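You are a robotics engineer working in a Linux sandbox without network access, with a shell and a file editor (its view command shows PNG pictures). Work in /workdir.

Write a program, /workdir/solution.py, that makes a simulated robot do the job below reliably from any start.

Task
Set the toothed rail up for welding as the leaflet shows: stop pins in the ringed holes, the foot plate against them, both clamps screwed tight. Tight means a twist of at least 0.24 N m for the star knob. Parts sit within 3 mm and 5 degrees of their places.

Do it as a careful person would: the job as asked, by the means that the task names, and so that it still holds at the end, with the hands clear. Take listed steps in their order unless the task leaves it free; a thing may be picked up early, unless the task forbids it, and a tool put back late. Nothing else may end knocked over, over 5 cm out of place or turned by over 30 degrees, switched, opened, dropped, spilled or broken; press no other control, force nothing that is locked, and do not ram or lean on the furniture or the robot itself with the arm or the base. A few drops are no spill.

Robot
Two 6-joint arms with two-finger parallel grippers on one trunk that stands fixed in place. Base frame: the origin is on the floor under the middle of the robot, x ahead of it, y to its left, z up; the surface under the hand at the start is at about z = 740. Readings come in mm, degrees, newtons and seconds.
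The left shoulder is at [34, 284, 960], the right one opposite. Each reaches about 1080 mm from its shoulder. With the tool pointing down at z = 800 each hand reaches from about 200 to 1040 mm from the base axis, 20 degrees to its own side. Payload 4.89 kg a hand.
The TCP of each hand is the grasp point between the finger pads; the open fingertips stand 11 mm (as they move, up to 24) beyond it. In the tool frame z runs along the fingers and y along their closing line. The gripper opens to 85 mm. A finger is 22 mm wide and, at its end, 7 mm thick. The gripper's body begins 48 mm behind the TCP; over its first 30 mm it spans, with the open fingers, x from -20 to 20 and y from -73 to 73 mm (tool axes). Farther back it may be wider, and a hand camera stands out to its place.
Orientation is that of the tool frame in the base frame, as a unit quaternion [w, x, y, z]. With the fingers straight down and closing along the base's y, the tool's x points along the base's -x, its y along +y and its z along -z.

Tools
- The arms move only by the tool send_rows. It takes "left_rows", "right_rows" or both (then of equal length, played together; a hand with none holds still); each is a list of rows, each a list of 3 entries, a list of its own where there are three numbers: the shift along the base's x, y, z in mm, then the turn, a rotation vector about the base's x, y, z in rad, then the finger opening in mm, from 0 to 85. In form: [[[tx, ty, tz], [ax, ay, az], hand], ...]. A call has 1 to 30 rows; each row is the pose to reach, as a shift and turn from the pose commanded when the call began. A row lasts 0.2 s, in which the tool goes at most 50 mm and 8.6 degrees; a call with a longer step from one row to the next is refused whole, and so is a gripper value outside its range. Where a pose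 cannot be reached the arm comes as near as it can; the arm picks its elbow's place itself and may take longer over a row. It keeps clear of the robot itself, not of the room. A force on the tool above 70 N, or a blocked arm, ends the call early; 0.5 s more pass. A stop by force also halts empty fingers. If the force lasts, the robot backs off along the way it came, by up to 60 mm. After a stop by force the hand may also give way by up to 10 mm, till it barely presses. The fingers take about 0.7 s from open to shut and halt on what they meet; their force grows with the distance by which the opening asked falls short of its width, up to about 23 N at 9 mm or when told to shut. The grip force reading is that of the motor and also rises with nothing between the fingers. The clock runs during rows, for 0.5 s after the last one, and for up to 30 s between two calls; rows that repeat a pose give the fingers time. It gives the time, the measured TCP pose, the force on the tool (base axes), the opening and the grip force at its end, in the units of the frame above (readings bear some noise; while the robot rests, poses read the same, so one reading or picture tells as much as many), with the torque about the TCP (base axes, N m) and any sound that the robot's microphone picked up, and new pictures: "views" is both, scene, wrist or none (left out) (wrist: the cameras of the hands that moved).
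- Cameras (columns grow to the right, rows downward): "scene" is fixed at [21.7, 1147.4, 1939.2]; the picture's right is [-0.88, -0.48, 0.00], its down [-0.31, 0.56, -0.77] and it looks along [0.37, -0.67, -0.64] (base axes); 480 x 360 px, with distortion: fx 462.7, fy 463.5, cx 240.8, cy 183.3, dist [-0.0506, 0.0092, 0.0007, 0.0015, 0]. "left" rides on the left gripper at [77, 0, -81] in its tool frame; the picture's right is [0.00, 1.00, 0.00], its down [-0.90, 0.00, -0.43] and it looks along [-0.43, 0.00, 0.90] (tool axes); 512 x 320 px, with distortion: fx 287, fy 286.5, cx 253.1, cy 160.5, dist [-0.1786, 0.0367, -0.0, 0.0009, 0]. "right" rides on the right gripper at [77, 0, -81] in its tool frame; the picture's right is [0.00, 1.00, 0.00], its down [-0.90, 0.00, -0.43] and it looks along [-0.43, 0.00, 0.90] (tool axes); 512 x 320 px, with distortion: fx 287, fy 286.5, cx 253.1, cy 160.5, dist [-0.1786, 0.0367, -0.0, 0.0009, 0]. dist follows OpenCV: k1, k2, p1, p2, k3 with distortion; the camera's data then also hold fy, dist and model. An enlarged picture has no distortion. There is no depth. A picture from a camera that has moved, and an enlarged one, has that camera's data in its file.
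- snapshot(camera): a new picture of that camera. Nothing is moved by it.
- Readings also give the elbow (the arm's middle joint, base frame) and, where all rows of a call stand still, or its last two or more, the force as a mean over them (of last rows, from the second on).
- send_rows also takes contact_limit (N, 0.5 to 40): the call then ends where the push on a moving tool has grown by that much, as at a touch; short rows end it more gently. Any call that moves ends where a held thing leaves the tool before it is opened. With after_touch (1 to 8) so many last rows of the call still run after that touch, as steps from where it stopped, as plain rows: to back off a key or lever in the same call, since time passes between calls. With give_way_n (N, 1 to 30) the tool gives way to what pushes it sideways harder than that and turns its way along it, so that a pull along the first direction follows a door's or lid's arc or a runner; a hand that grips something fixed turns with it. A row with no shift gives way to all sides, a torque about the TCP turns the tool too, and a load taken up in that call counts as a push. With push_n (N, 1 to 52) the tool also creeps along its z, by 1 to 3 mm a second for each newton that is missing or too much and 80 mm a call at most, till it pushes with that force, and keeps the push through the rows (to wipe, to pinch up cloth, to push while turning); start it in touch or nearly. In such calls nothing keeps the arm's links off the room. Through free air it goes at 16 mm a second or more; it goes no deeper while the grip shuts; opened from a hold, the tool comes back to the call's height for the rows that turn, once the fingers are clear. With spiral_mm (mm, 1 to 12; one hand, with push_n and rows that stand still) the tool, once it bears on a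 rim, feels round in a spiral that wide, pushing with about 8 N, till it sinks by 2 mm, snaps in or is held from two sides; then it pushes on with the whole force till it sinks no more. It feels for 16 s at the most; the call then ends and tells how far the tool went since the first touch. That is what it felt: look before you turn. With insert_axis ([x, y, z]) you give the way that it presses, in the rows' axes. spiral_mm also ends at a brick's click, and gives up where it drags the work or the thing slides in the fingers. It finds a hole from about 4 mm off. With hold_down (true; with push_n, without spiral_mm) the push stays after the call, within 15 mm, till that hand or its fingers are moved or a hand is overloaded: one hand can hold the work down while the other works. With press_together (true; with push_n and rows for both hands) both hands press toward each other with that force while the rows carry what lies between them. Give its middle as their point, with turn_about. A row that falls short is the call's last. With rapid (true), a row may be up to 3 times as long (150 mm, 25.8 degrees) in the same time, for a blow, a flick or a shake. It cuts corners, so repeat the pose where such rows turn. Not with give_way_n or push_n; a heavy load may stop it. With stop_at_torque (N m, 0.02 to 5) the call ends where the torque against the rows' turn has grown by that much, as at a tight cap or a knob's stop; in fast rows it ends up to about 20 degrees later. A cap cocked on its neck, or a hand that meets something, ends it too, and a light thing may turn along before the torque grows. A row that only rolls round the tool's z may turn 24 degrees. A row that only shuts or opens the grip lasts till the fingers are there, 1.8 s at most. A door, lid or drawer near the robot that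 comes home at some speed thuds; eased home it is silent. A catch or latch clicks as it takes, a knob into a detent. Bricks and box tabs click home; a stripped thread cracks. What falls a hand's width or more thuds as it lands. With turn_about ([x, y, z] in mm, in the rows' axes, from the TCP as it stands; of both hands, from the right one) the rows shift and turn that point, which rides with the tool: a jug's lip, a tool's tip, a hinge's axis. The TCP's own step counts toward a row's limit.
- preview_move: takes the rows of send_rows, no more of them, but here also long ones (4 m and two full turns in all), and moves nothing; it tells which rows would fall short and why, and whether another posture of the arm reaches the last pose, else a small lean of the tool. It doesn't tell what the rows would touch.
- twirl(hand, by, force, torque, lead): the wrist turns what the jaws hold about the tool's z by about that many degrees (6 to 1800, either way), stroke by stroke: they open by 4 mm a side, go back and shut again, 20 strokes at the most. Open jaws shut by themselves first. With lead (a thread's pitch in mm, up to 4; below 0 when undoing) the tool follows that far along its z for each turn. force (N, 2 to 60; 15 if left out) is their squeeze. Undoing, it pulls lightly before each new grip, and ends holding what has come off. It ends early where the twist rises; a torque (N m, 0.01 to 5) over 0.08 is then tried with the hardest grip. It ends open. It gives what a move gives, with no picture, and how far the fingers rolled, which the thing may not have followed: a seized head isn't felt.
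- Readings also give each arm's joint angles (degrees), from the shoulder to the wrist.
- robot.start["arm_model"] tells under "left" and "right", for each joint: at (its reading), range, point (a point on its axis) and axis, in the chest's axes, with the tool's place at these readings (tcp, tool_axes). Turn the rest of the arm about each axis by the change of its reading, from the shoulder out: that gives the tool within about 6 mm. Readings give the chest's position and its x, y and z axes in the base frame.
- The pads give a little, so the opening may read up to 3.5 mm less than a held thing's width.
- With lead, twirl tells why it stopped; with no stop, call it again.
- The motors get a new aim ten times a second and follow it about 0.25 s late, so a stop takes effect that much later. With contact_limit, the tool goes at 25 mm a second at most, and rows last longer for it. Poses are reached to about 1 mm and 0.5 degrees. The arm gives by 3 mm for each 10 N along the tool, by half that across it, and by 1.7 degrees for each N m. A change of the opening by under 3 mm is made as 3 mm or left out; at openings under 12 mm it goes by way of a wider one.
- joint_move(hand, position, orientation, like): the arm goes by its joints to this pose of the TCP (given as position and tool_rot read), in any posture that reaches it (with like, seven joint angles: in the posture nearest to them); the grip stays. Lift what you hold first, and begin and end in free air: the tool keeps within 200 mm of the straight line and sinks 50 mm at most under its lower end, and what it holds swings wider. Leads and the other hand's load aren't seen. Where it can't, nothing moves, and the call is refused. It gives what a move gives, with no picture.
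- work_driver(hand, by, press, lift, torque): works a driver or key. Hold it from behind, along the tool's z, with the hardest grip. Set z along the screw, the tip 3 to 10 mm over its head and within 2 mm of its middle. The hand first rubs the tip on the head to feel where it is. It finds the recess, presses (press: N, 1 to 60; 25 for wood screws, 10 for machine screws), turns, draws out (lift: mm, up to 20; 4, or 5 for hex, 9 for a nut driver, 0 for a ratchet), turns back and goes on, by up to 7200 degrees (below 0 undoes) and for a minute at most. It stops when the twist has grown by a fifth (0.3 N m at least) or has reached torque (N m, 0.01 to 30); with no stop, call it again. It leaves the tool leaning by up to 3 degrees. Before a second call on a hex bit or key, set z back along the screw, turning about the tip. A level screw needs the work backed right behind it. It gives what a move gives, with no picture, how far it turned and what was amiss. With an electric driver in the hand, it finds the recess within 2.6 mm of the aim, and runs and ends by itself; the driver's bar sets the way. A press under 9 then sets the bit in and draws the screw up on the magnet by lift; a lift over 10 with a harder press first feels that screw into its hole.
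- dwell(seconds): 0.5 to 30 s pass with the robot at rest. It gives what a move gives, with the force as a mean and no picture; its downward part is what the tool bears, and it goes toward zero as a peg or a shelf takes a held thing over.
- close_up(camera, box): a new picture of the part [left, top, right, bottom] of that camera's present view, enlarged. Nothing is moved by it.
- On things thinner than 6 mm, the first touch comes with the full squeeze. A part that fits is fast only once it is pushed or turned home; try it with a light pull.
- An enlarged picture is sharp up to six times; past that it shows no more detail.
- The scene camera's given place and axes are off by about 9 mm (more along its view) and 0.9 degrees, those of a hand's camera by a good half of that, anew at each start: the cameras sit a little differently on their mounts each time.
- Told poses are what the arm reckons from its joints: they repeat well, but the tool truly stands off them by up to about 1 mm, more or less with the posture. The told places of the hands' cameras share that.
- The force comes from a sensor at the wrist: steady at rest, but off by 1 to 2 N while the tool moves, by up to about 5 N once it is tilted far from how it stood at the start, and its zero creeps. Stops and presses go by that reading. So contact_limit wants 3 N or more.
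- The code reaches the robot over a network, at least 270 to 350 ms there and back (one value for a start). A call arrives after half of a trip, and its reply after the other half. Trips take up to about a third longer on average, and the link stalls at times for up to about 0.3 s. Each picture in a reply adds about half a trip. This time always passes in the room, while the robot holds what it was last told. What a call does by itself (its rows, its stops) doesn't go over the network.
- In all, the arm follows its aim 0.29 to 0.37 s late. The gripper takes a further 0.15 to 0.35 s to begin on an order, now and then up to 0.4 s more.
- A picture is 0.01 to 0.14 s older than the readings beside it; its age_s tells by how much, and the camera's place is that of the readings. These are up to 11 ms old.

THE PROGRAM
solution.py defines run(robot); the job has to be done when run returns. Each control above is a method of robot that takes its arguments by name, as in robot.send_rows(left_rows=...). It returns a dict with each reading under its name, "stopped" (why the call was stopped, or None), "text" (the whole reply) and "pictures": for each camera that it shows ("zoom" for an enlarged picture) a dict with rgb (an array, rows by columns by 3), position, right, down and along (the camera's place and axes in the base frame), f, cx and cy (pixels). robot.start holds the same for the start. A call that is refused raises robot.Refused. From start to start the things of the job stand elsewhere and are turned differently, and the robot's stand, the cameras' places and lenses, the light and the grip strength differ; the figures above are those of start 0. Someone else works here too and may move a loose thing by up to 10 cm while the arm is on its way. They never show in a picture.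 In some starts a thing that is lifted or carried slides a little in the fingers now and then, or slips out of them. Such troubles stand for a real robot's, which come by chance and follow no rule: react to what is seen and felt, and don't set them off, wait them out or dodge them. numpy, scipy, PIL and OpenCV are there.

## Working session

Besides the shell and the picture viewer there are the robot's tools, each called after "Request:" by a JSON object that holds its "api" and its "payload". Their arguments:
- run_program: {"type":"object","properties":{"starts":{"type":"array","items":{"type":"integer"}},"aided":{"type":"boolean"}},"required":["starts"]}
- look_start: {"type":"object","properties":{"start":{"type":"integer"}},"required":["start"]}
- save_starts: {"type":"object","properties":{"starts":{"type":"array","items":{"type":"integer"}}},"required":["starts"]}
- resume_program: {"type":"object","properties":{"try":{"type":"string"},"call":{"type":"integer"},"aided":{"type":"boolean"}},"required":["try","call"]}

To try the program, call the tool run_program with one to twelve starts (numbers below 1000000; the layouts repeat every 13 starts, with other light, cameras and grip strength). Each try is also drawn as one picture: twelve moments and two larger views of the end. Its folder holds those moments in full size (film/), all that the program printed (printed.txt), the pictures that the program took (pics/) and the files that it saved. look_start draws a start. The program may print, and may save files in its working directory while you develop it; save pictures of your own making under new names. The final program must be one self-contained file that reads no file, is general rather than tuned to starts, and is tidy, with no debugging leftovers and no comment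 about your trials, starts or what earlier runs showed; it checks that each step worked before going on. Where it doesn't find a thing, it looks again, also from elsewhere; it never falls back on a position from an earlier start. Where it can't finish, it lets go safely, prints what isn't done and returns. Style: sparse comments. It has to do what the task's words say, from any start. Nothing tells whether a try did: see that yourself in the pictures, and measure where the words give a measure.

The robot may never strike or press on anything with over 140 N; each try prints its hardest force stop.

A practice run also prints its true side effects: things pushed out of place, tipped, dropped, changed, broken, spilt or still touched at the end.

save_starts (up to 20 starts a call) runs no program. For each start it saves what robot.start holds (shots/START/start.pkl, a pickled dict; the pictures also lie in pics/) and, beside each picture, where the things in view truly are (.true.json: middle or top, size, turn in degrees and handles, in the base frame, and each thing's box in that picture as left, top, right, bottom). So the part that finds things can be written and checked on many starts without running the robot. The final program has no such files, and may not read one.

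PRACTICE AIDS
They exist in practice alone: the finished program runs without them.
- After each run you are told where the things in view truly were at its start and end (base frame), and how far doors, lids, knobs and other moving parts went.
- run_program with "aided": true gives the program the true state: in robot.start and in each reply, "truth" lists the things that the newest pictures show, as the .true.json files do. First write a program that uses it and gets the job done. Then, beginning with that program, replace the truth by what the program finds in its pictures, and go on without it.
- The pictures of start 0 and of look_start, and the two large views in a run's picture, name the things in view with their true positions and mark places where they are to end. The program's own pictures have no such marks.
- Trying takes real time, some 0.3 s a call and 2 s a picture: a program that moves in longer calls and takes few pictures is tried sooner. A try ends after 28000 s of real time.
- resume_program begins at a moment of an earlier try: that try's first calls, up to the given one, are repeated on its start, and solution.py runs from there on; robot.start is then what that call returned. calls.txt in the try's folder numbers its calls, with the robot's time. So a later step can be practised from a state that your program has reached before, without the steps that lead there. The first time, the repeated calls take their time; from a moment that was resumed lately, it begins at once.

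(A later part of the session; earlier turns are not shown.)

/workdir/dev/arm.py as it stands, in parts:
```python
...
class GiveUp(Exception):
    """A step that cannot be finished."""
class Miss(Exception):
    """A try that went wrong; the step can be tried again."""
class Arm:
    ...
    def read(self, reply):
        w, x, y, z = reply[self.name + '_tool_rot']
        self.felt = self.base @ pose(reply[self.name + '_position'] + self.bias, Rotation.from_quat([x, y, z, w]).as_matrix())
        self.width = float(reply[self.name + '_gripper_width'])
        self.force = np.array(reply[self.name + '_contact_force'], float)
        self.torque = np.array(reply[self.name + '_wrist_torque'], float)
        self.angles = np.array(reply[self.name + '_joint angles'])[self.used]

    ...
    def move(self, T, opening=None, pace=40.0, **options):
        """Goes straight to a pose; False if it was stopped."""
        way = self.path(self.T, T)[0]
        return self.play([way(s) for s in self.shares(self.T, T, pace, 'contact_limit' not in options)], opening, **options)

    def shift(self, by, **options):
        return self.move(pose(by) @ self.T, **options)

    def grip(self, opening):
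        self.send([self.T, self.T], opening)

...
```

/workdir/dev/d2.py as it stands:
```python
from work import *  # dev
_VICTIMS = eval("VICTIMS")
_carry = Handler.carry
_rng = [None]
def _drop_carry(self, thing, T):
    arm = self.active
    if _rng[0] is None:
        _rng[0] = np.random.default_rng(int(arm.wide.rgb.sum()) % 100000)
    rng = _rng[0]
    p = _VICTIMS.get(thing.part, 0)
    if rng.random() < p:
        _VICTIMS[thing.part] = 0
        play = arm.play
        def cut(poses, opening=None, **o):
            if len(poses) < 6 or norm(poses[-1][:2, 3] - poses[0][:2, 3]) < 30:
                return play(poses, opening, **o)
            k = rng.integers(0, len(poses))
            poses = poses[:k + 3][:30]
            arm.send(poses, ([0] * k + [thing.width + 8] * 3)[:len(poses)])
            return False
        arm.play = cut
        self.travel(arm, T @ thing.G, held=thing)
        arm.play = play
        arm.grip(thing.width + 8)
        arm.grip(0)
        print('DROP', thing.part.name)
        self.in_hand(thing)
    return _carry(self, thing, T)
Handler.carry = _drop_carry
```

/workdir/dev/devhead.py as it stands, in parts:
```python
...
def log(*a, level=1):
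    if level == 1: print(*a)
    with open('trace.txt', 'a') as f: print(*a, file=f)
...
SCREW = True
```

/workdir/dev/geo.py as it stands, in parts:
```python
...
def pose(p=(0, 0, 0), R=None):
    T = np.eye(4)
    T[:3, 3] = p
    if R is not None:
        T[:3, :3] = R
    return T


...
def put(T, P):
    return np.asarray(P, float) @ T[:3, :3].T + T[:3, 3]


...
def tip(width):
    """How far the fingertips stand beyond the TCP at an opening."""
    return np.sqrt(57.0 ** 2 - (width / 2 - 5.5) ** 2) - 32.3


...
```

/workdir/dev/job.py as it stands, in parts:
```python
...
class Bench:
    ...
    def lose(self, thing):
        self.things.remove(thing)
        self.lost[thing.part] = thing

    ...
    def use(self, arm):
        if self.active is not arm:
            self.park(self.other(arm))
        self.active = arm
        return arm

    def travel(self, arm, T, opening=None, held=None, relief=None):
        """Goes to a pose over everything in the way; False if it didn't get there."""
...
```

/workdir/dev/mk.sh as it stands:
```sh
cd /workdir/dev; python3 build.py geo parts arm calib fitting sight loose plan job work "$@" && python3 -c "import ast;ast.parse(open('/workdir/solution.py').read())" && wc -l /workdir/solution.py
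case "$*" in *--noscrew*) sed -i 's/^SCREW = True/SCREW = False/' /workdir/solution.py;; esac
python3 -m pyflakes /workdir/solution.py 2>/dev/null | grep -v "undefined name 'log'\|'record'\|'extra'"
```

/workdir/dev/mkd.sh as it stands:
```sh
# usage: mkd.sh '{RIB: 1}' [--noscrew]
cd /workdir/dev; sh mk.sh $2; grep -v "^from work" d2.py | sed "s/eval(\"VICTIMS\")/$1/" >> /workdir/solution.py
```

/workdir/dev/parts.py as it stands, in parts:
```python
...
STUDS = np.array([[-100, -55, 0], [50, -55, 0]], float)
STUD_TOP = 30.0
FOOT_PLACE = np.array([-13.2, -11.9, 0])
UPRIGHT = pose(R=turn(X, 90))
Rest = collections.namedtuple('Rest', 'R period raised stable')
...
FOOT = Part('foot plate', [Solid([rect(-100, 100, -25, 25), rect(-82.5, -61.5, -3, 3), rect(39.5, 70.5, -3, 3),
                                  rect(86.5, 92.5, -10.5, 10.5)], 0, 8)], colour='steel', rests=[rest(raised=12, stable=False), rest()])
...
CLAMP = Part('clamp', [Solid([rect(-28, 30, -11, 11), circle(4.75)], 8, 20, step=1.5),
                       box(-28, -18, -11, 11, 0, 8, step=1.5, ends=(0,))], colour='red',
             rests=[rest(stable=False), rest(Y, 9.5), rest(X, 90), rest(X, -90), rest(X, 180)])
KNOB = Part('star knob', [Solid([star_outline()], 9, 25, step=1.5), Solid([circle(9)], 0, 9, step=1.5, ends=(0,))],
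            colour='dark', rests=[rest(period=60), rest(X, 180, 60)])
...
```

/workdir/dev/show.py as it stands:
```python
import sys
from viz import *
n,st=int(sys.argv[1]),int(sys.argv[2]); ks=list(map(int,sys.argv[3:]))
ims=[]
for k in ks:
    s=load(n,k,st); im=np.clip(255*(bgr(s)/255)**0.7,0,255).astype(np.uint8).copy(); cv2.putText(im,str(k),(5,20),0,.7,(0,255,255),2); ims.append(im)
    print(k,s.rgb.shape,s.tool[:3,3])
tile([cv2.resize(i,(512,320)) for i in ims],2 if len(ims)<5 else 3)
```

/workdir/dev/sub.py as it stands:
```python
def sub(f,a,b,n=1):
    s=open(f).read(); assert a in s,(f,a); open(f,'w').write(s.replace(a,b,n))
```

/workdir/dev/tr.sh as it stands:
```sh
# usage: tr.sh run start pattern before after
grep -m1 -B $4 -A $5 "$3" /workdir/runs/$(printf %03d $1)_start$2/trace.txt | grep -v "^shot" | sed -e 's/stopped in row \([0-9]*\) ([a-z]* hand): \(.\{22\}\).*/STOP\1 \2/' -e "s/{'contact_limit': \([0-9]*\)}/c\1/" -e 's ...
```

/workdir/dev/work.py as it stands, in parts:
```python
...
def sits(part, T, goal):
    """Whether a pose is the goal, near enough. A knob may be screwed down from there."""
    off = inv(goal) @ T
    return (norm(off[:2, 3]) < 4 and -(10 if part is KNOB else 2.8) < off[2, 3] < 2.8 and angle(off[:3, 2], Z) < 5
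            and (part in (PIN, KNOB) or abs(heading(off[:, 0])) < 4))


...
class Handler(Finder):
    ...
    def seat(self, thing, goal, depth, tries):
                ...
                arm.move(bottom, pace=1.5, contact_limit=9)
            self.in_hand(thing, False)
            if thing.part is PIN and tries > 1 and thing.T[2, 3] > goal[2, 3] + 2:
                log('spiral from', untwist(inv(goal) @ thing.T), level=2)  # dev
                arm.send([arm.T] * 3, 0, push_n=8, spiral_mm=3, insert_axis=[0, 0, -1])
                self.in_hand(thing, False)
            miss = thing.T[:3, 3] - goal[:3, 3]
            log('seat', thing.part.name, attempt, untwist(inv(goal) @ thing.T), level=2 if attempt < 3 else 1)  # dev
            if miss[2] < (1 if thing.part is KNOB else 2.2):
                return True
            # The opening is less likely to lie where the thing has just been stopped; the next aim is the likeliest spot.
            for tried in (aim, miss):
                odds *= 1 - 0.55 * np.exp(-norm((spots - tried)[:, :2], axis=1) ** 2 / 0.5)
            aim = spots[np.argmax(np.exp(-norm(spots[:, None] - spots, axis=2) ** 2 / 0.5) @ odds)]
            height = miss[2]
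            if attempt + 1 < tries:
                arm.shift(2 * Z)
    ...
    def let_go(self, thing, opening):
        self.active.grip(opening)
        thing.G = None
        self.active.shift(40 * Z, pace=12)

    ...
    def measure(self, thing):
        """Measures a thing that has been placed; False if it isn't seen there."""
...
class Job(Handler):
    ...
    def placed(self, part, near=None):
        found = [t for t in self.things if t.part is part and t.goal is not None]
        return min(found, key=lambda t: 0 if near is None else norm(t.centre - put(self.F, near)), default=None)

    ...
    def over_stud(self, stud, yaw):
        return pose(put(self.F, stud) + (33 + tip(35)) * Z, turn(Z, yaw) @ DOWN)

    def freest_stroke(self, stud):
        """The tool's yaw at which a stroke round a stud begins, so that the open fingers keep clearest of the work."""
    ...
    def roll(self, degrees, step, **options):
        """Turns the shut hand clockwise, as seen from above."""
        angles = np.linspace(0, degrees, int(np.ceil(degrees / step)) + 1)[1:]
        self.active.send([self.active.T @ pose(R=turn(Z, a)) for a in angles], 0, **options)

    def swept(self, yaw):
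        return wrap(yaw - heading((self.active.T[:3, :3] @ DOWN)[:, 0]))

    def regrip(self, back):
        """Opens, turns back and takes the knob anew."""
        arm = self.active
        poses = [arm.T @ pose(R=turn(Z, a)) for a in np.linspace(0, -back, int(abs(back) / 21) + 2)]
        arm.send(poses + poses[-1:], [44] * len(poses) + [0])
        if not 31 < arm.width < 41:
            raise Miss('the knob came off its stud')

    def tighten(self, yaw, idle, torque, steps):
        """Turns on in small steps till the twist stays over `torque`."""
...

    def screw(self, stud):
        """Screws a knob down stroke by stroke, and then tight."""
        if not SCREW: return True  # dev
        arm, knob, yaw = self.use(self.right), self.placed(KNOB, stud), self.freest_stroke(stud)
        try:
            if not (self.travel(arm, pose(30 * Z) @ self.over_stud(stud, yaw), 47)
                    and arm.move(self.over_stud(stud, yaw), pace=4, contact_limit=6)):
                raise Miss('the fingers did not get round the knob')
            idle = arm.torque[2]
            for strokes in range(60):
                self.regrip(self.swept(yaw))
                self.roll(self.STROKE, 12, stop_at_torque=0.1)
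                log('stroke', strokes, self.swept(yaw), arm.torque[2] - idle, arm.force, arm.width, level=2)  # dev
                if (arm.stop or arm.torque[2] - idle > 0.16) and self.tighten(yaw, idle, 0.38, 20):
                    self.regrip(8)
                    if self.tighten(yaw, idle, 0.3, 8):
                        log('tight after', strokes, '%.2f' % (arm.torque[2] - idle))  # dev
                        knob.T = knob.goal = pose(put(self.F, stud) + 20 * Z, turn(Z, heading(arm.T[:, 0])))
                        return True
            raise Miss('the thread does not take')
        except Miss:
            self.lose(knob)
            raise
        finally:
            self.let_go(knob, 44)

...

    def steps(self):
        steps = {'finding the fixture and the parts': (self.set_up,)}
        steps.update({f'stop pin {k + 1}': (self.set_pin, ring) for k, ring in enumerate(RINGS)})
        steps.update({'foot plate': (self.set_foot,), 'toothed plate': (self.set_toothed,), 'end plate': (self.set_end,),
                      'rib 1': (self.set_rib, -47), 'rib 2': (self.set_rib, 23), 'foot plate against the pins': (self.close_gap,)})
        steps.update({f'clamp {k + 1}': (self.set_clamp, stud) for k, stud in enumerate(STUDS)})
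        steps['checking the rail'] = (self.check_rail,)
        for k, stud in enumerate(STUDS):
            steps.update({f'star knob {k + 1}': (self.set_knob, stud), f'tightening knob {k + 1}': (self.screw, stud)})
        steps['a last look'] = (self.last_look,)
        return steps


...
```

```bash
cd /workdir/dev; sh tr.sh 26 62 "take toothed" 0 52 | grep -v "^unsure\|^in hand"; python3 show.py 26 62 85 86 87 109
```

```text
take toothed plate off [-0.49 -0.38 0. 0.01 0.02 0.12] q 0.86 84
left 3 c5 [ -0.49 -0.37 -14.97] F [1.8, -0.1, 0.9] [0.02, 0.27, -0.01] w 17.3
left 6 c5 [ 0. 0. -20.] F [1.4, -0.6, 1.0] [0.07, 0.2, 0.0] w 17.3
left 2 [0. 0. 0.] F [0.8, -0.8, 0.5] [0.14, 0.19, 0.0] w 4.8
left 6 [ 0. 0. 30.] F [1.3, -0.4, 0.6] [0.11, 0.18, -0.03] w 4.8
left 2 [ 0. 0. 24.29] F [1.1, -0.7, -3.7] [0.12, 0.16, -0.01] w 4.8
left 11 [-145.13 -244.08 30.44] F [0.7, -0.3, -3.4] [0.05, 0.11, -0.01] w 4.8
left 8 c8 [ 0. -0. -38.58] F [1.2, -1.0, -2.0] [0.11, 0.15, -0.02] w 4.8 STOP7 the force on the tool 
left 2 [ 0. 0. 28.61] F [1.1, -0.5, -3.4] [0.08, 0.14, -0.01] w 4.8
left 2 [ 0.09 -0.12 -6.38] F [0.8, -0.6, -3.2] [0.09, 0.12, -0.01] w 4.8
left 8 c8 [ 0. 0. -38.58] F [1.2, -0.9, -1.6] [0.13, 0.18, 0.0] w 4.8 STOP7 the force on the tool 
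left 2 [ 0. 0. 28.74] F [1.5, -0.4, -3.9] [0.06, 0.2, -0.01] w 4.8
left 2 [-0.04 -0.06 -6.3 ] F [1.7, -0.2, -2.4] [0.03, 0.25, -0.01] w 4.8
left 8 c8 [ 0. 0. -38.58] F [1.1, -0.9, -2.8] [0.11, 0.12, 0.0] w 4.8 STOP7 the force on the tool 
left 2 [ 0. 0. 27.16] F [1.3, -0.7, -3.8] [0.11, 0.17, -0.01] w 4.8
left 2 [-0.07 0.2 -7.41] F [1.1, -0.4, -2.9] [0.06, 0.15, 0.01] w 4.8
left 8 c8 [ 0. 0. -38.58] F [1.3, 0.0, -2.3] [0.01, 0.19, -0.01] w 4.8 STOP7 the force on the tool 
 LOST it does not go in [581. -60. 842.] from [727. 185. 776.] 91
left 1 [ 0. 0. 19.78] F [1.0, 0.0, -3.0] [0.01, 0.14, -0.01] w 4.8
left 11 [145.82 244.7 -30.58] F [1.4, -0.9, -3.1] [0.12, 0.19, 0.0] w 4.8
left 6 c8 [ 0. 0. -28.85] F [1.4, -0.4, -1.9] [0.08, 0.16, 0.01] w 4.8 STOP6 the force on the tool 
left 2 [ 0. 0. 24.09] F [1.1, -0.1, -3.4] [0.01, 0.16, -0.01] w 4.8
left 1 [-0.04 0.01 -2.7 ] F [1.6, -0.6, -3.3] [0.09, 0.24, 0.0] w 4.8
left 6 c8 [ 0. 0. -28.85] F [1.9, -0.1, -2.2] [0.04, 0.18, 0.01] w 4.8 STOP6 the force on the tool 
left 2 [ 0. 0. 24.29] F [1.6, -0.3, -3.9] [0.03, 0.2, -0.02] w 4.8
left 1 [-0.01 0.04 -2.88] F [1.1, 0.2, -3.0] [-0.02, 0.16, -0.01] w 4.8
left 6 c8 [ 0. 0. -28.85] F [1.8, -0.3, -2.1] [0.06, 0.18, 0.01] w 4.8 STOP6 the force on the tool 
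85 (320, 512, 3) [726.2  183.35 793.81]
86 (320, 512, 3) [726.54 183.49 825.21]
87 (320, 512, 3) [581.38 -60.91 856.86]
109 (320, 512, 3) [726.87 183.85 824.11]
```

View /tmp/a.png

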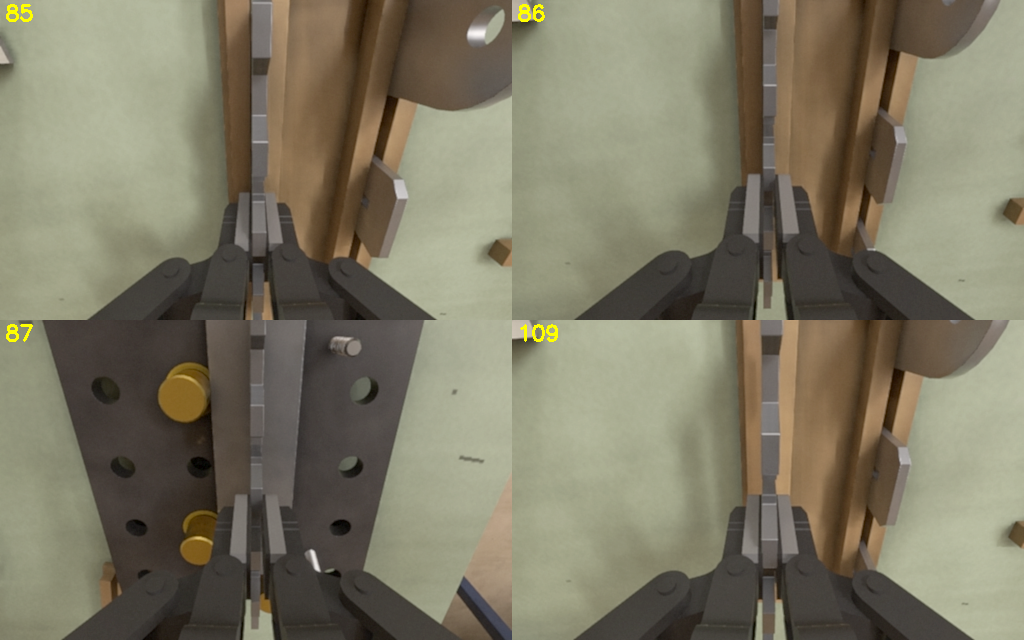

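```bash
cd /workdir/dev; python3 - <<'EOF'
from sub import sub
sub('work.py','(1 if thing.part is KNOB else 2.2)','(1.5 if thing.part is KNOB else 2.2)')
s=open('work.py').read()
a=s.index('    def screw(self'); b=s.index('    def steps(self')
s=s[:a]+'''    def turn_down(self, stud):
        """Screws a knob down stroke by stroke, and then tight; False if the twist never rises."""
        arm, yaw = self.active, self.freest_stroke(stud)
        if not (self.travel(arm, pose(30 * Z) @ self.over_stud(stud, yaw), 47)
                and arm.move(self.over_stud(stud, yaw), pace=4, contact_limit=6)):
            raise Miss('the fingers did not get round the knob')
        idle = arm.torque[2]
        for strokes in range(60):
            self.regrip(self.swept(yaw))
            self.roll(self.STROKE, 12, stop_at_torque=0.1)
            log('stroke', strokes, self.swept(yaw), arm.torque[2] - idle, arm.force, arm.width, level=2)  # dev
            if (arm.stop or arm.torque[2] - idle > 0.16) and self.tighten(yaw, idle, 0.38, 20):
                self.regrip(8)
                if self.tighten(yaw, idle, 0.3, 8):
                    log('tight after', strokes, '%.2f' % (arm.torque[2] - idle))  # dev
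                    return True
        return False

    def screw(self, stud):
        """Tightens a knob, and feels by its top that it has come down on the clamp."""
        if not SCREW: return True  # dev
        arm, knob = self.use(self.right), self.placed(KNOB, stud)
        try:
            try:
                if not self.turn_down(stud):
                    raise Miss('the thread does not take')
            finally:
                self.let_go(knob, 44)
            arm.grip(0)
            arm.move(pose(put(self.F, stud) + (40 + tip(0)) * Z, arm.T[:3, :3]), pace=3, contact_limit=4)
            top = arm.T[2, 3] - tip(0) - self.F[2, 3]
            log('knob top', top)  # dev
            arm.shift(40 * Z, pace=12)
            if abs(top - KNOB_TOP) > 3.5:
                raise Miss('the knob does not bear on its clamp')
        except Miss:
            self.lose(knob)
            raise
        return True

    def last_look(self):
        for thing in [t for t in self.things if t.part in (FOOT, CLAMP)]:
            if not (self.measure(thing) and sits(thing.part, thing.T, thing.goal)):
                raise GiveUp(f'the {thing.part.name} is no longer seen in its place')
        return True

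'''+s[b:]
open('work.py','w').write(s)
sub('parts.py','STUD_TOP = 30.0\n','STUD_TOP = 30.0\nKNOB_TOP = 45.0\n')
sub('t17.py','017_*','026_*')
sub('t17.py','Pool(4)','Pool(2)')
EOF
time python3 t17.py
```

```text
Counter({('end plate', True): 32, ('rib', True): 32, ('toothed plate', True): 32}) 0.7
real	0m25.691s
user	0m48.714s
sys	0m0.414s
```

```bash
cd /workdir/dev; sh mkd.sh '{RIB: 0.4, END: 0.5, TOOTHED: 0.7, KNOB: 0.3, CLAMP: 0.3}' --noscrew
```

```text
1974 /workdir/solution.py
```

Request:
{"api": "run_program", "payload": {"starts": [53,54,56,57,59], "aided": true}}

```text
start 53: the program ran to its end; ended at 1076 s after 646 calls; force stops 0; side effects: none; picture: runs/027_start53/film.png
truly, at the start (base frame, mm): stop pin middle [760.0, -160.0, 759.0], turned 12.0 degrees; stop pin middle [795.0, -245.0, 759.0], turned 11.0 degrees; stop pin middle [505.0, -311.0, 759.0], turned -101.0 degrees; slotted foot plate middle [483.0, 370.0, 756.0], turned -101.0 degrees; toothed plate middle [680.0, 350.0, 776.0], turned -68.0 degrees; notched rib middle [591.0, 400.0, 767.0], turned -68.0 degrees; notched rib middle [621.0, 324.0, 767.0], turned -68.0 degrees; round-topped end plate middle [652.0, 248.0, 781.0], turned -68.0 degrees; strap clamp middle [615.0, -188.0, 750.0], turned -96.0 degrees; strap clamp middle [509.0, -192.0, 747.0], turned -179.0 degrees; star knob middle [420.0, -233.0, 752.0], turned 131.0 degrees; star knob middle [600.0, -343.0, 752.0], turned 130.0 degrees; batten middle [632.0, -220.0, 744.0], turned -96.0 degrees; pin block middle [688.0, -270.0, 751.0], turned -90.0 degrees; plate holder middle [651.0, 336.0, 751.0], turned -68.0 degrees; plate rest middle [483.0, 372.0, 746.0], turned -101.0 degrees
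truly, at the end (base frame, mm): stop pin middle [568.0, 145.0, 782.0], turned 15.0 degrees; stop pin middle [618.0, 95.0, 782.0], turned 11.0 degrees; stop pin middle [618.0, -5.0, 782.0], turned -101.0 degrees; slotted foot plate middle [581.0, 33.0, 781.0], turned -90.0 degrees; toothed plate middle [581.0, 40.0, 808.0], turned -90.0 degrees; notched rib middle [581.0, 10.0, 806.0], turned -180.0 degrees; notched rib middle [581.0, 80.0, 806.0], turned -180.0 degrees; round-topped end plate middle [582.0, -56.0, 813.0], turned -180.0 degrees; strap clamp middle [539.0, -31.0, 787.0], turned -90.0 degrees; strap clamp middle [539.0, 120.0, 787.0], turned -90.0 degrees; star knob middle [538.0, 120.0, 817.0], turned 100.0 degrees; star knob middle [538.0, -30.0, 817.0], turned 95.0 degrees; plate rest middle [483.0, 372.0, 746.0], turned -101.0 degrees; plate holder middle [651.0, 336.0, 751.0], turned -68.0 degrees; pin block middle [688.0, -270.0, 751.0], turned -90.0 degrees; batten middle [632.0, -220.0, 744.0], turned -96.0 degrees
DROP toothed plate
  LOST it slipped out of the fingers [581.  39. 862.] from [679. 349. 777.] 70
toothed plate: it slipped out of the fingers; trying again.
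  search toothed plate [581.  39. 862.] [74, 75, 76, 77] [[581.0, 39.0, 808.0], [574.0, -31.0, 834.0], [387.0, 39.0, 806.0], [581.0, 103.0, 822.0]]
  found 0.71 [580.9  39.3 807.2] tilt 0
ALREADY there toothed plate
DROP end plate
  LOST it slipped out of the fingers [626. 139. 845.] from [651. 248. 782.] 88
end plate: it slipped out of the fingers; trying again.
  search end plate [626. 139. 845.] [92, 93, 94, 95] [[656.0, 158.0, 782.0], [424.0, 137.0, 830.0]]
  found 0.97 [663.2 159.1 779.2] tilt 90
plan end plate True left 4.3 [  0.   -14.47  28.5    0.   127.28 127.28] 71 (83, 79)
plan end plate True right 4.3 [   0.      0.     41.61  127.28 -127.28    0.  ] 48 (60, 60)
take end plate off [ 0.83  0.61 -0.34 -0.03 -0.01  0.01] q 0.91 104

start 54: the program ran to its end; ended at 1688 s after 933 calls; force stops 0; side effects: fu batten was pushed out of place; picture: runs/027_start54/film.png
truly, at the start (base frame, mm): stop pin middle [735.0, -172.0, 759.0], turned 45.0 degrees; stop pin middle [895.0, -279.0, 759.0], turned -129.0 degrees; stop pin middle [663.0, -385.0, 759.0], turned -77.0 degrees; slotted foot plate middle [540.0, 311.0, 756.0], turned -101.0 degrees; toothed plate middle [740.0, 377.0, 776.0], turned -84.0 degrees; notched rib middle [667.0, 450.0, 767.0], turned -84.0 degrees; notched rib middle [676.0, 368.0, 767.0], turned -84.0 degrees; round-topped end plate middle [685.0, 287.0, 781.0], turned -84.0 degrees; strap clamp middle [590.0, -164.0, 747.0], turned 17.0 degrees; strap clamp middle [557.0, -260.0, 747.0], turned 109.0 degrees; star knob middle [953.0, -332.0, 752.0], turned 153.0 degrees; star knob middle [588.0, -394.0, 752.0], turned 1.0 degrees; plate holder middle [708.0, 372.0, 751.0], turned -84.0 degrees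; plate rest middle [540.0, 313.0, 746.0], turned -101.0 degrees; batten middle [690.0, -235.0, 744.0], turned -90.0 degrees; pin block middle [788.0, -270.0, 751.0], turned -90.0 degrees
truly, at the end (base frame, mm): stop pin middle [668.0, 145.0, 782.0], turned 91.0 degrees; stop pin middle [718.0, 95.0, 782.0], turned -128.0 degrees; stop pin middle [718.0, -5.0, 782.0], turned -78.0 degrees; slotted foot plate middle [681.0, 33.0, 781.0], turned -90.0 degrees; toothed plate middle [682.0, 40.0, 808.0], turned -90.0 degrees; notched rib middle [682.0, 10.0, 806.0], turned 0.0 degrees; notched rib middle [682.0, 80.0, 806.0], turned 0.0 degrees; round-topped end plate middle [682.0, -57.0, 813.0], turned 180.0 degrees; strap clamp middle [639.0, 119.0, 787.0], turned -90.0 degrees; strap clamp middle [639.0, -30.0, 787.0], turned -90.0 degrees; star knob middle [638.0, -30.0, 817.0], turned 100.0 degrees; star knob middle [638.0, 120.0, 817.0], turned -25.0 degrees; plate holder middle [708.0, 376.0, 751.0], turned -84.0 degrees; batten middle [726.0, -439.0, 744.0], turned -106.0 degrees
DROP toothed plate
  LOST it slipped out of the fingers [688.  71. 869.] from [741. 377. 776.] 70
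toothed plate: it slipped out of the fingers; trying again.
  search toothed plate [688.  71. 869.] [74, 75, 76, 77] [[682.0, 40.0, 808.0], [692.0, 148.0, 806.0], [492.0, 68.0, 810.0]]
  found 0.73 [696.2 173.4 801.6] tilt 21
DROP end plate
  LOST it slipped out of the fingers [683. -56. 894.] from [686. 287. 782.] 96
end plate: it slipped out of the fingers; trying again.
  search end plate [683. -56. 894.] [100, 101, 102, 103] [[683.0, -56.0, 813.0], [873.0, -169.0, 790.0], [480.0, 98.0, 770.0]]
  found 0.13 [441.3  75.3 760.4] tilt 87
  search end plate [ 594. -110.  777.] [108, 109, 110, 111] [[442.0, -309.0, 766.0], [459.0, -229.0, 762.0], [438.0, -266.0, 818.0]]
  found 0.33 [ 424.5 -287.1  762.1] tilt 67
  found 0.32 [ 414.3 -245.1  767. ] tilt 105
  found 0.28 [ 422.9 -274.7  791.5] tilt 5
  search end plate [ 814. -110.  777.] [124, 125, 126, 127] [[884.0, -172.0, 794.0], [605.0, -150.0, 782.0]]
  found 0.30 [ 884.2 -172.1  803.5] tilt 15
  search end plate [594. 150. 777.] [132, 133, 134, 135] []
  search end plate [814. 150. 777.] [136, 137, 138, 139] []
  search end plate [ 594. -360.  777.] [140, 141, 142, 143] [[671.0, -467.0, 750.0], [613.0, -564.0, 826.0]]
  found 0.98 [ 678.2 -471.5  742.6] tilt 90
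plan end plate True right 3.7 [ 0.   14.47 28.5  90.   -0.   -0.  ] 71 (83, 79)
plan end plate True left 3.7 [   0.      0.     41.61  127.28 -127.28    0.  ] 48 (60, 60)
take end plate off [ 0.11 -1.1   0.37 -0.08 -0.06  0.  ] q 0.66 152
DROP rib
  LOST it slipped out of the fingers [683.  11. 880.] from [669. 450. 767.] 177
rib 2: it slipped out of the fingers; trying again.
  search rib [683.  11. 880.] [181, 182, 183, 184] [[683.0, 10.0, 806.0], [869.0, -165.0, 802.0], [755.0, 48.0, 782.0], [478.0, 166.0, 766.0]]
  found 0.36 [ 864.4 -157.1  810.3] tilt 97
  found 1.00 [759.6  49.1 779.2] tilt 90
plan rib True left 3.8 [  0.   -20.85  21.   -90.    -0.    -0.  ] 42 (54, 50)
plan rib True right 3.8 [   0.      0.     41.61  127.28 -127.28    0.  ] 48 (60, 60)
take rib off [ 0.37  0.57 -0.8  -0.08 -0.01 -0.02] q 0.83 197
DROP star knob
  LOST it slipped out of the fingers [ 908. -289.  795.] from [ 954. -332.  752.] 264
star knob 2: it slipped out of the fingers; trying again.
  search star knob [ 908. -289.  795.] [268, 269, 270, 271] [[949.0, -322.0, 754.0]]
  found 0.78 [ 948.6 -322.6  752.6] tilt 0

start 56: the program ran to its end; ended at 2444 s after 1442 calls; force stops 0; side effects: none; picture: runs/027_start56/film.png
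truly, at the start (base frame, mm): stop pin middle [745.0, -187.0, 759.0], turned 61.0 degrees; stop pin middle [737.0, -252.0, 759.0], turned 137.0 degrees; stop pin middle [585.0, -458.0, 759.0], turned 86.0 degrees; slotted foot plate middle [464.0, 259.0, 756.0], turned -93.0 degrees; toothed plate middle [662.0, 204.0, 776.0], turned -115.0 degrees; notched rib middle [638.0, 304.0, 767.0], turned -115.0 degrees; notched rib middle [604.0, 229.0, 767.0], turned -115.0 degrees; round-topped end plate middle [569.0, 155.0, 781.0], turned -115.0 degrees; strap clamp middle [586.0, -262.0, 747.0], turned -121.0 degrees; strap clamp middle [571.0, -398.0, 750.0], turned -92.0 degrees; star knob middle [499.0, -294.0, 752.0], turned 92.0 degrees; star knob middle [756.0, -403.0, 752.0], turned -8.0 degrees; batten middle [593.0, -369.0, 744.0], turned -92.0 degrees; pin block middle [688.0, -370.0, 751.0], turned -90.0 degrees; plate holder middle [633.0, 216.0, 751.0], turned -115.0 degrees; leaflet middle [916.0, -192.0, 873.0], turned -95.0 degrees
truly, at the end (base frame, mm): stop pin middle [568.0, 46.0, 782.0], turned 62.0 degrees; stop pin middle [618.0, -5.0, 782.0], turned 140.0 degrees; stop pin middle [618.0, -105.0, 782.0], turned -54.0 degrees; slotted foot plate middle [581.0, -66.0, 781.0], turned -90.0 degrees; toothed plate middle [581.0, -60.0, 808.0], turned -89.0 degrees; notched rib middle [581.0, -89.0, 806.0], turned 1.0 degrees; notched rib middle [581.0, -19.0, 806.0], turned -179.0 degrees; round-topped end plate middle [582.0, -156.0, 813.0], turned 179.0 degrees; strap clamp middle [539.0, 20.0, 787.0], turned -90.0 degrees; strap clamp middle [539.0, -130.0, 787.0], turned -90.0 degrees; star knob middle [538.0, 20.0, 817.0], turned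 -12.0 degrees; star knob middle [538.0, -130.0, 817.0], turned -80.0 degrees; batten middle [593.0, -369.0, 744.0], turned -92.0 degrees; plate rest middle [465.0, 261.0, 746.0], turned -93.0 degrees; pin block middle [691.0, -370.0, 751.0], turned -91.0 degrees; plate holder middle [670.0, 232.0, 751.0], turned -113.0 degrees
5] tilt 90
plan rib True left 3.8 [ 0.   20.85 21.   90.   -0.   -0.  ] 42 (54, 50)
plan rib True right 3.8 [   0.      0.     41.61  127.28 -127.28    0.  ] 48 (60, 60)
  LOST it slipped out of the fingers [678. 237. 802.] from [657. 257. 765.] 286
rib 2: it slipped out of the fingers; trying again.
  search rib [678. 237. 802.] [290, 291, 292, 293] [[875.0, 376.0, 814.0], [667.0, 248.0, 762.0], [596.0, 247.0, 850.0]]
  found 0.88 [666.2 248.4 764.4] tilt 90
plan rib True left 3.8 [  0.   -20.85  21.     0.   127.28 127.28] 42 (54, 50)
plan rib True right 3.8 [   0.      0.     41.61  127.28 -127.28    0.  ] 48 (60, 60)
take rib off [ 0.56  0.55  0.19  0.02 -0.05 -0.02] q 0.79 302
plan clamp True right 4.1 [  1.12   0.    31.19   0.   170.5    0.  ] 22 (30, 34)
DROP clamp
  LOST it slipped out of the fingers [ 540. -130.  865.] from [ 571. -399.  750.] 328
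clamp 2: it slipped out of the fingers; trying again.
  search clamp [ 540. -130.  865.] [329, 330, 331, 332] [[540.0, -130.0, 787.0], [548.0, -169.0, 786.0]]
  found 1.03 [ 550.1 -170.6  785.5] tilt 14
plan clamp False right 8.2 [   1.     -8.08   36.21 -116.4   116.4    20.53] 58 (70, 70)
DROP star knob
  LOST it slipped out of the fingers [ 513. -180.  815.] from [ 499. -295.  752.] 375
star knob 1: it slipped out of the fingers; trying again.
  search star knob [ 513. -180.  815.] [379, 380, 381, 382] [[506.0, -219.0, 790.0]]
  found 0.51 [ 508.9 -209.2  791.4] tilt 52
  search star knob [ 494. -210.  777.] [387, 388, 389, 390] [[508.0, -214.0, 790.0]]
  found 0.52 [ 508.9 -209.1  791.5] tilt 52
  search star knob [ 714. -210.  777.] [395, 396, 397, 398] [[503.0, -213.0, 794.0], [667.0, -49.0, 790.0]]
  found 0.54 [ 508.8 -209.1  791.4] tilt 52
  search star knob [494.  50. 777.] [403, 404, 405, 406] [[290.0, 114.0, 830.0], [515.0, 19.0, 790.0]]
  search star knob [ 494. -460.  777.] [407, 408, 409, 410] [[460.0, -677.0, 802.0]]
  search star knob [714.  50. 777.] [411, 412, 413, 414] [[895.0, 123.0, 850.0], [669.0, -113.0, 790.0]]
  search star knob [ 714. -460.  777.] [415, 416, 417, 418] [[906.0, -547.0, 834.0], [826.0, -676.0, 802.0], [676.0, -673.0, 802.0]]
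  search star knob [494. 300. 777.] [419, 420, 421, 422] [[303.0, 321.0, 794.0], [539.0, 86.0, 766.0], [617.0, 84.0, 762.0]]
  search star knob [714. 300. 777.] [423, 424, 425, 426] [[636.0, 91.0, 770.0], [903.0, 206.0, 834.0], [913.0, 417.0, 786.0]]
plan star knob True right 4.5 [   0.      0.     37.42   90.   -155.88   -0.  ] 35 (47, 47)

start 57: the program ran to its end; ended at 1063 s after 647 calls; force stops 0; side effects: none; picture: runs/027_start57/film.png
truly, at the start (base frame, mm): stop pin middle [890.0, -62.0, 759.0], turned 108.0 degrees; stop pin middle [996.0, -117.0, 759.0], turned -94.0 degrees; stop pin middle [682.0, -307.0, 759.0], turned 62.0 degrees; slotted foot plate middle [617.0, 324.0, 756.0], turned -98.0 degrees; toothed plate middle [840.0, 350.0, 776.0], turned -62.0 degrees; notched rib middle [747.0, 392.0, 767.0], turned -62.0 degrees; notched rib middle [784.0, 319.0, 767.0], turned -62.0 degrees; round-topped end plate middle [822.0, 246.0, 781.0], turned -62.0 degrees; strap clamp middle [734.0, -112.0, 750.0], turned -103.0 degrees; strap clamp middle [721.0, -170.0, 750.0], turned -103.0 degrees; star knob middle [870.0, -363.0, 752.0], turned 49.0 degrees; star knob middle [671.0, -221.0, 752.0], turned 93.0 degrees; plate rest middle [617.0, 326.0, 746.0], turned -98.0 degrees; plate holder middle [813.0, 334.0, 751.0], turned -62.0 degrees; batten middle [748.0, -146.0, 744.0], turned -103.0 degrees
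truly, at the end (base frame, mm): stop pin middle [718.0, 195.0, 782.0], turned 109.0 degrees; stop pin middle [768.0, 145.0, 782.0], turned -138.0 degrees; stop pin middle [768.0, 45.0, 782.0], turned 63.0 degrees; slotted foot plate middle [731.0, 83.0, 781.0], turned -90.0 degrees; toothed plate middle [731.0, 90.0, 808.0], turned -90.0 degrees; notched rib middle [731.0, 60.0, 806.0], turned -179.0 degrees; notched rib middle [731.0, 130.0, 806.0], turned -180.0 degrees; round-topped end plate middle [732.0, -7.0, 813.0], turned -180.0 degrees; strap clamp middle [688.0, 170.0, 787.0], turned -90.0 degrees; strap clamp middle [689.0, 20.0, 787.0], turned -90.0 degrees; star knob middle [688.0, 20.0, 817.0], turned -20.0 degrees; star knob middle [688.0, 170.0, 817.0], turned 40.0 degrees; plate rest middle [617.0, 326.0, 746.0], turned -98.0 degrees
DROP toothed plate
  LOST it slipped out of the fingers [742. 118. 868.] from [839. 350. 776.] 70
toothed plate: it slipped out of the fingers; trying again.
  search toothed plate [742. 118. 868.] [74, 75, 76, 77] [[730.0, 89.0, 808.0], [751.0, 224.0, 778.0], [544.0, 115.0, 814.0], [729.0, 259.0, 818.0]]
  found 0.88 [753.8 226.5 778.4] tilt 91
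plan toothed plate True left 8.1 [-37.24  17.03  27.    88.44  19.61  19.61] 54 (66, 62)
plan toothed plate True right 8.1 [  5.     0.    41.62   0.   180.     0.  ] 5 (17, 17)
take toothed plate off [-0.64  0.45  0.1  -0.03 -0.06  0.05] q 0.59 86
plan clamp True right 5.5 [  4.     0.    33.93   0.   180.     0.  ] 22 (27, 34)

start 59: the program ran to its end; ended at 1773 s after 1023 calls; force stops 0; side effects: none; picture: runs/027_start59/film.png
truly, at the start (base frame, mm): stop pin middle [619.0, -308.0, 759.0], turned -153.0 degrees; stop pin middle [609.0, -469.0, 759.0], turned -54.0 degrees; stop pin middle [578.0, -535.0, 759.0], turned -41.0 degrees; slotted foot plate middle [510.0, 206.0, 756.0], turned -83.0 degrees; toothed plate middle [679.0, 176.0, 776.0], turned -94.0 degrees; notched rib middle [620.0, 261.0, 767.0], turned -94.0 degrees; notched rib middle [615.0, 179.0, 767.0], turned -94.0 degrees; round-topped end plate middle [610.0, 97.0, 781.0], turned -94.0 degrees; strap clamp middle [440.0, -218.0, 747.0], turned -175.0 degrees; strap clamp middle [554.0, -404.0, 750.0], turned -82.0 degrees; star knob middle [823.0, -366.0, 752.0], turned -143.0 degrees; star knob middle [447.0, -28.0, 752.0], turned 30.0 degrees; batten middle [571.0, -372.0, 744.0], turned -82.0 degrees; plate holder middle [647.0, 177.0, 751.0], turned -94.0 degrees; pin block middle [688.0, -370.0, 751.0], turned -90.0 degrees; plate rest middle [509.0, 208.0, 746.0], turned -83.0 degrees
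truly, at the end (base frame, mm): stop pin middle [568.0, 45.0, 782.0], turned -147.0 degrees; stop pin middle [618.0, -5.0, 782.0], turned -55.0 degrees; stop pin middle [618.0, -105.0, 782.0], turned -40.0 degrees; slotted foot plate middle [581.0, -66.0, 781.0], turned -90.0 degrees; toothed plate middle [582.0, -60.0, 808.0], turned -90.0 degrees; notched rib middle [582.0, -89.0, 806.0], turned 0.0 degrees; notched rib middle [582.0, -19.0, 806.0], turned 0.0 degrees; round-topped end plate middle [582.0, -157.0, 813.0], turned -1.0 degrees; strap clamp middle [539.0, 20.0, 787.0], turned -90.0 degrees; strap clamp middle [539.0, -129.0, 787.0], turned -90.0 degrees; star knob middle [641.0, -314.0, 752.0], turned 74.0 degrees; star knob middle [538.0, 20.0, 817.0], turned -24.0 degrees; batten middle [571.0, -372.0, 744.0], turned -82.0 degrees; pin block middle [688.0, -370.0, 751.0], turned -90.0 degrees; plate rest middle [509.0, 208.0, 746.0], turned -83.0 degrees; plate holder middle [647.0, 177.0, 751.0], turned -94.0 degrees
  752.] [255, 256, 257, 258] [[639.0, -311.0, 746.0], [805.0, -343.0, 850.0], [587.0, -197.0, 789.0]]
  found 0.73 [ 640.8 -313.6  752.3] tilt 180
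plan star knob True right 8.5 [-14.62   8.44   0.12  57.99 -15.54 140.  ] 39.6 (51.6, 47.6)
plan star knob True left 8.5 [  0.     0.    33.42 155.88  90.     0.  ] 35 (47, 47)
  LOST the fingers missed it [ 641. -313.  752.] from [ 641. -314.  752.] 264
star knob 2: the fingers missed it; trying again.
  search star knob [ 641. -313.  752.] [268, 269, 270, 271] [[641.0, -312.0, 746.0], [835.0, -392.0, 846.0], [632.0, -195.0, 789.0]]
  found 0.72 [ 640.9 -313.8  752.3] tilt 180
plan star knob True right 8.5 [ -14.62   -8.44    0.12  -57.99  -15.54 -140.  ] 39.6 (51.6, 47.6)
plan star knob True left 8.5 [  0.     0.    33.42  90.   155.88   0.  ] 35 (47, 47)
  LOST the fingers missed it [ 641. -314.  752.] from [ 641. -314.  752.] 277
star knob 2: the fingers missed it; trying again.
  search star knob [ 641. -314.  752.] [281, 282, 283, 284] [[640.0, -311.0, 746.0], [836.0, -392.0, 842.0], [592.0, -204.0, 789.0]]
  found 0.72 [ 641.  -313.3  752.3] tilt 180
plan star knob True right 8.5 [ -14.62   -8.44    0.12  -57.99  -15.54 -140.  ] 39.6 (51.6, 47.6)
plan star knob True left 8.5 [  0.     0.    33.42  90.   155.88   0.  ] 35 (47, 47)
  LOST the fingers missed it [ 641. -313.  752.] from [ 641. -313.  752.] 290
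star knob 2: the fingers missed it; trying again.
  search star knob [ 641. -313.  752.] [294, 295, 296, 297] [[641.0, -311.0, 746.0], [839.0, -392.0, 842.0], [632.0, -195.0, 789.0]]
  found 0.74 [ 641.5 -313.1  752.3] tilt 180
plan star knob True right 8.5 [ 14.62   8.44   0.12  11.78 -43.95  28.43] 39.6 (51.6, 47.6)
plan star knob True left 8.5 [  0.     0.    33.42  90.   155.88   0.  ] 35 (47, 47)
  LOST the fingers missed it [ 642. -313.  752.] from [ 641. -313.  752.] 303
star knob 2: the fingers missed it; trying again.
  search star knob [ 642. -313.  752.] [307, 308, 309, 310] [[838.0, -391.0, 842.0], [641.0, -311.0, 746.0], [631.0, -194.0, 789.0]]
  found 0.69 [ 641.4 -313.2  752.3] tilt 180
plan star knob True right 8.5 [-14.62   8.44   0.12  57.99 -15.54 140.  ] 39.6 (51.6, 47.6)
plan star knob True left 8.5 [  0.     0.    33.42 155.88  90.     0.  ] 35 (47, 47)
  LOST the fingers missed it [ 641. -313.  752.] from [ 641. -313.  752.] 316
star knob 2: the fingers missed it; trying again.
Stopped: star knob 2 went wrong again and again. Not done: star knob 2, tightening knob 2, a last look.
```

```bash
cd /workdir/dev; head -c 4200 /workdir/runs/027_start56/printed.txt | cut -c1-130 | grep -v "^  search"; echo; sh tr.sh 27 59 "plan star knob True left 8.5" 0 12; grep -n "DRAG" /workdir/runs/027_*/printed.txt
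```

```text
  LOST it slipped out of the fingers [ 599. -310.  800.] from [ 585. -459.  758.] 47
stop pin 3: it slipped out of the fingers; trying again.
  found 0.84 [ 657.4 -341.   751.9] tilt 90
DRAG stop pin [ 657.36 -341.    788.33] [-21.21 -21.21   0.  ]
stop pin 3: it had to be drawn into the open first; trying again.
  found 0.90 [ 637.9 -362.3  751.9] tilt 90
plan stop pin True right 2.8 [   4.16  -15.53    5.     15.7  -119.27 -119.27] 38 (50, 46)
plan stop pin True left 2.8 [   0.      0.     28.33  142.8  -109.58    0.  ] 24 (36, 36)
take stop pin off [ 0.  0.  0. -0.  0. -0.] q 0.00 68
  LOST it has been moved [ 760. -130.  814.] from [ 638. -362.  752.] 69
stop pin 3: it has been moved; trying again.
  found 0.81 [ 638.6 -362.   751.9] tilt 90
plan stop pin False right 2.2 [-15.83  -2.79   5.    64.26  76.58  76.58] 38 (50, 50)
plan stop pin True right 5.9 [-16.39   0.    23.24 157.43  -0.    87.27] 24 (36, 36)
  LOST it slipped out of the fingers [ 805. -481.  782.] from [ 805. -481.  752.] 89
stop pin 3: it slipped out of the fingers; trying again.
  found 0.75 [ 791.3 -483.5  751.9] tilt 90
plan stop pin True right 8.7 [-13.37  -7.72  27.43 -35.16 131.21  14.56] 24 (36, 36)
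DROP toothed plate
  LOST it slipped out of the fingers [627.  86. 869.] from [663. 204. 775.] 124
toothed plate: it slipped out of the fingers; trying again.
  found 0.04 [346.8  82.  794. ] tilt 150
  found 0.73 [616.4 163.7 772.5] tilt 93
DRAG toothed plate [616.43 163.71 800.55] [86.6 50.   0. ]
toothed plate: it had to be drawn into the open first; trying again.
  found 0.76 [660.3 184.5 765.2] tilt 90
plan toothed plate True left 6.7 [-36.27  14.94  27.    88.44  19.61  19.61] 54 (66, 62)
plan toothed plate True right 6.7 [  5.     0.    41.62   0.   180.     0.  ] 5 (17, 17)
  LOST the fingers met something [661. 185. 765.] from [660. 185. 765.] 152
toothed plate: the fingers met something; trying again.
  found 0.74 [660.4 184.3 764.9] tilt 90
plan toothed plate True left 6.7 [-36.27  14.94  27.    88.44  19.61  19.61] 54 (66, 62)
plan toothed plate True right 6.7 [  5.     0.    41.62   0.   180.     0.  ] 5 (17, 17)
  LOST the fingers met something [661. 184. 765.] from [660. 184. 765.] 165
toothed plate: the fingers met something; trying again.
  found 0.74 [660.3 184.6 765.2] tilt 90
plan toothed plate True left 6.7 [-36.27  14.94  27.    88.44  19.61  19.61] 54 (66, 62)
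plan toothed plate True right 6.7 [  5.     0.    41.62   0.   180.     0.  ] 5 (17, 17)
  LOST the fingers met something [661. 185. 765.] from [660. 185. 765.] 178
toothed plate: the fingers met something; trying again.
  found 0.75 [660.3 184.5 765.3] tilt 90
plan toothed plate True left 6.7 [-36.27  14.94  27.    88.44  19.61  19.61] 54 (66, 62)
plan toothed plate True right 6.7 [  5.     0.    41.62   0.   180.     0.  ] 5 (17, 17)
  LOST the fingers met something [661. 185. 765.] from [660. 184. 765.] 191
toothed plate: the fingers met something; trying again.
  found 0.75 [660.3 184.5 765.3] tilt 90
plan toothed plate True left 6.7 [-36.27  14.94  27.    88.44  19.61  19.61] 54 (

plan star knob True left 8.5 [ 0. 0. 33.42 155.88 90. 0. ] 35 (47, 47)
right 13 [ 4.32 -39.58 -58.07] F [-0.5, 0.9, 1.2] [-0.14, 0.06, -0.03] w 51.2
right 1 c8 [ 0. 0. -4.66] F [-0.8, 0.7, 1.0] [-0.13, 0.0, -0.02] w 51.2
take star knob off [0.28 0.1 0.02 0. 0. 0.06] q 0.44 263
right 3 c5 [ 0.31 0.14 -14.96] F [-0.3, 1.2, 1.4] [-0.17, 0.09, -0.04] w 51.2
right 6 c5 [ 0. 0. -20.] F [-0.6, 0.7, 0.8] [-0.12, 0.03, 0.01] w 51.2
right 2 [0. 0. 0.] F [-0.8, 0.7, 0.9] [-0.14, 0.02, 0.0] w 34.7
 LOST the fingers missed it [ 641. -313. 752.] from [ 641. -314. 752.] 264
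right 2 [0. 0. 0.] F [-0.5, 0.7, 0.9] [-0.12, 0.04, 0.02] w 51.5
right 6 [ 0. 0. 40.] F [-0.8, 1.2, 0.4] [-0.13, -0.05, -0.09] w 51.5
right 10 [-32.01 189.69 101.43] F [-0.7, -0.5, -0.1] [0.06, -0.13, -0.06] w 85.1
/workdir/runs/027_start56/printed.txt:5:DRAG stop pin [ 657.36 -341.    788.33] [-21.21 -21.21   0.  ]
/workdir/runs/027_start56/printed.txt:29:DRAG toothed plate [616.43 163.71 800.55] [86.6 50.   0. ]
/workdir/runs/027_start59/printed.txt:12:DRAG end plate [771.6  -51.81 769.27] [-18.12  67.61   0.  ]
```

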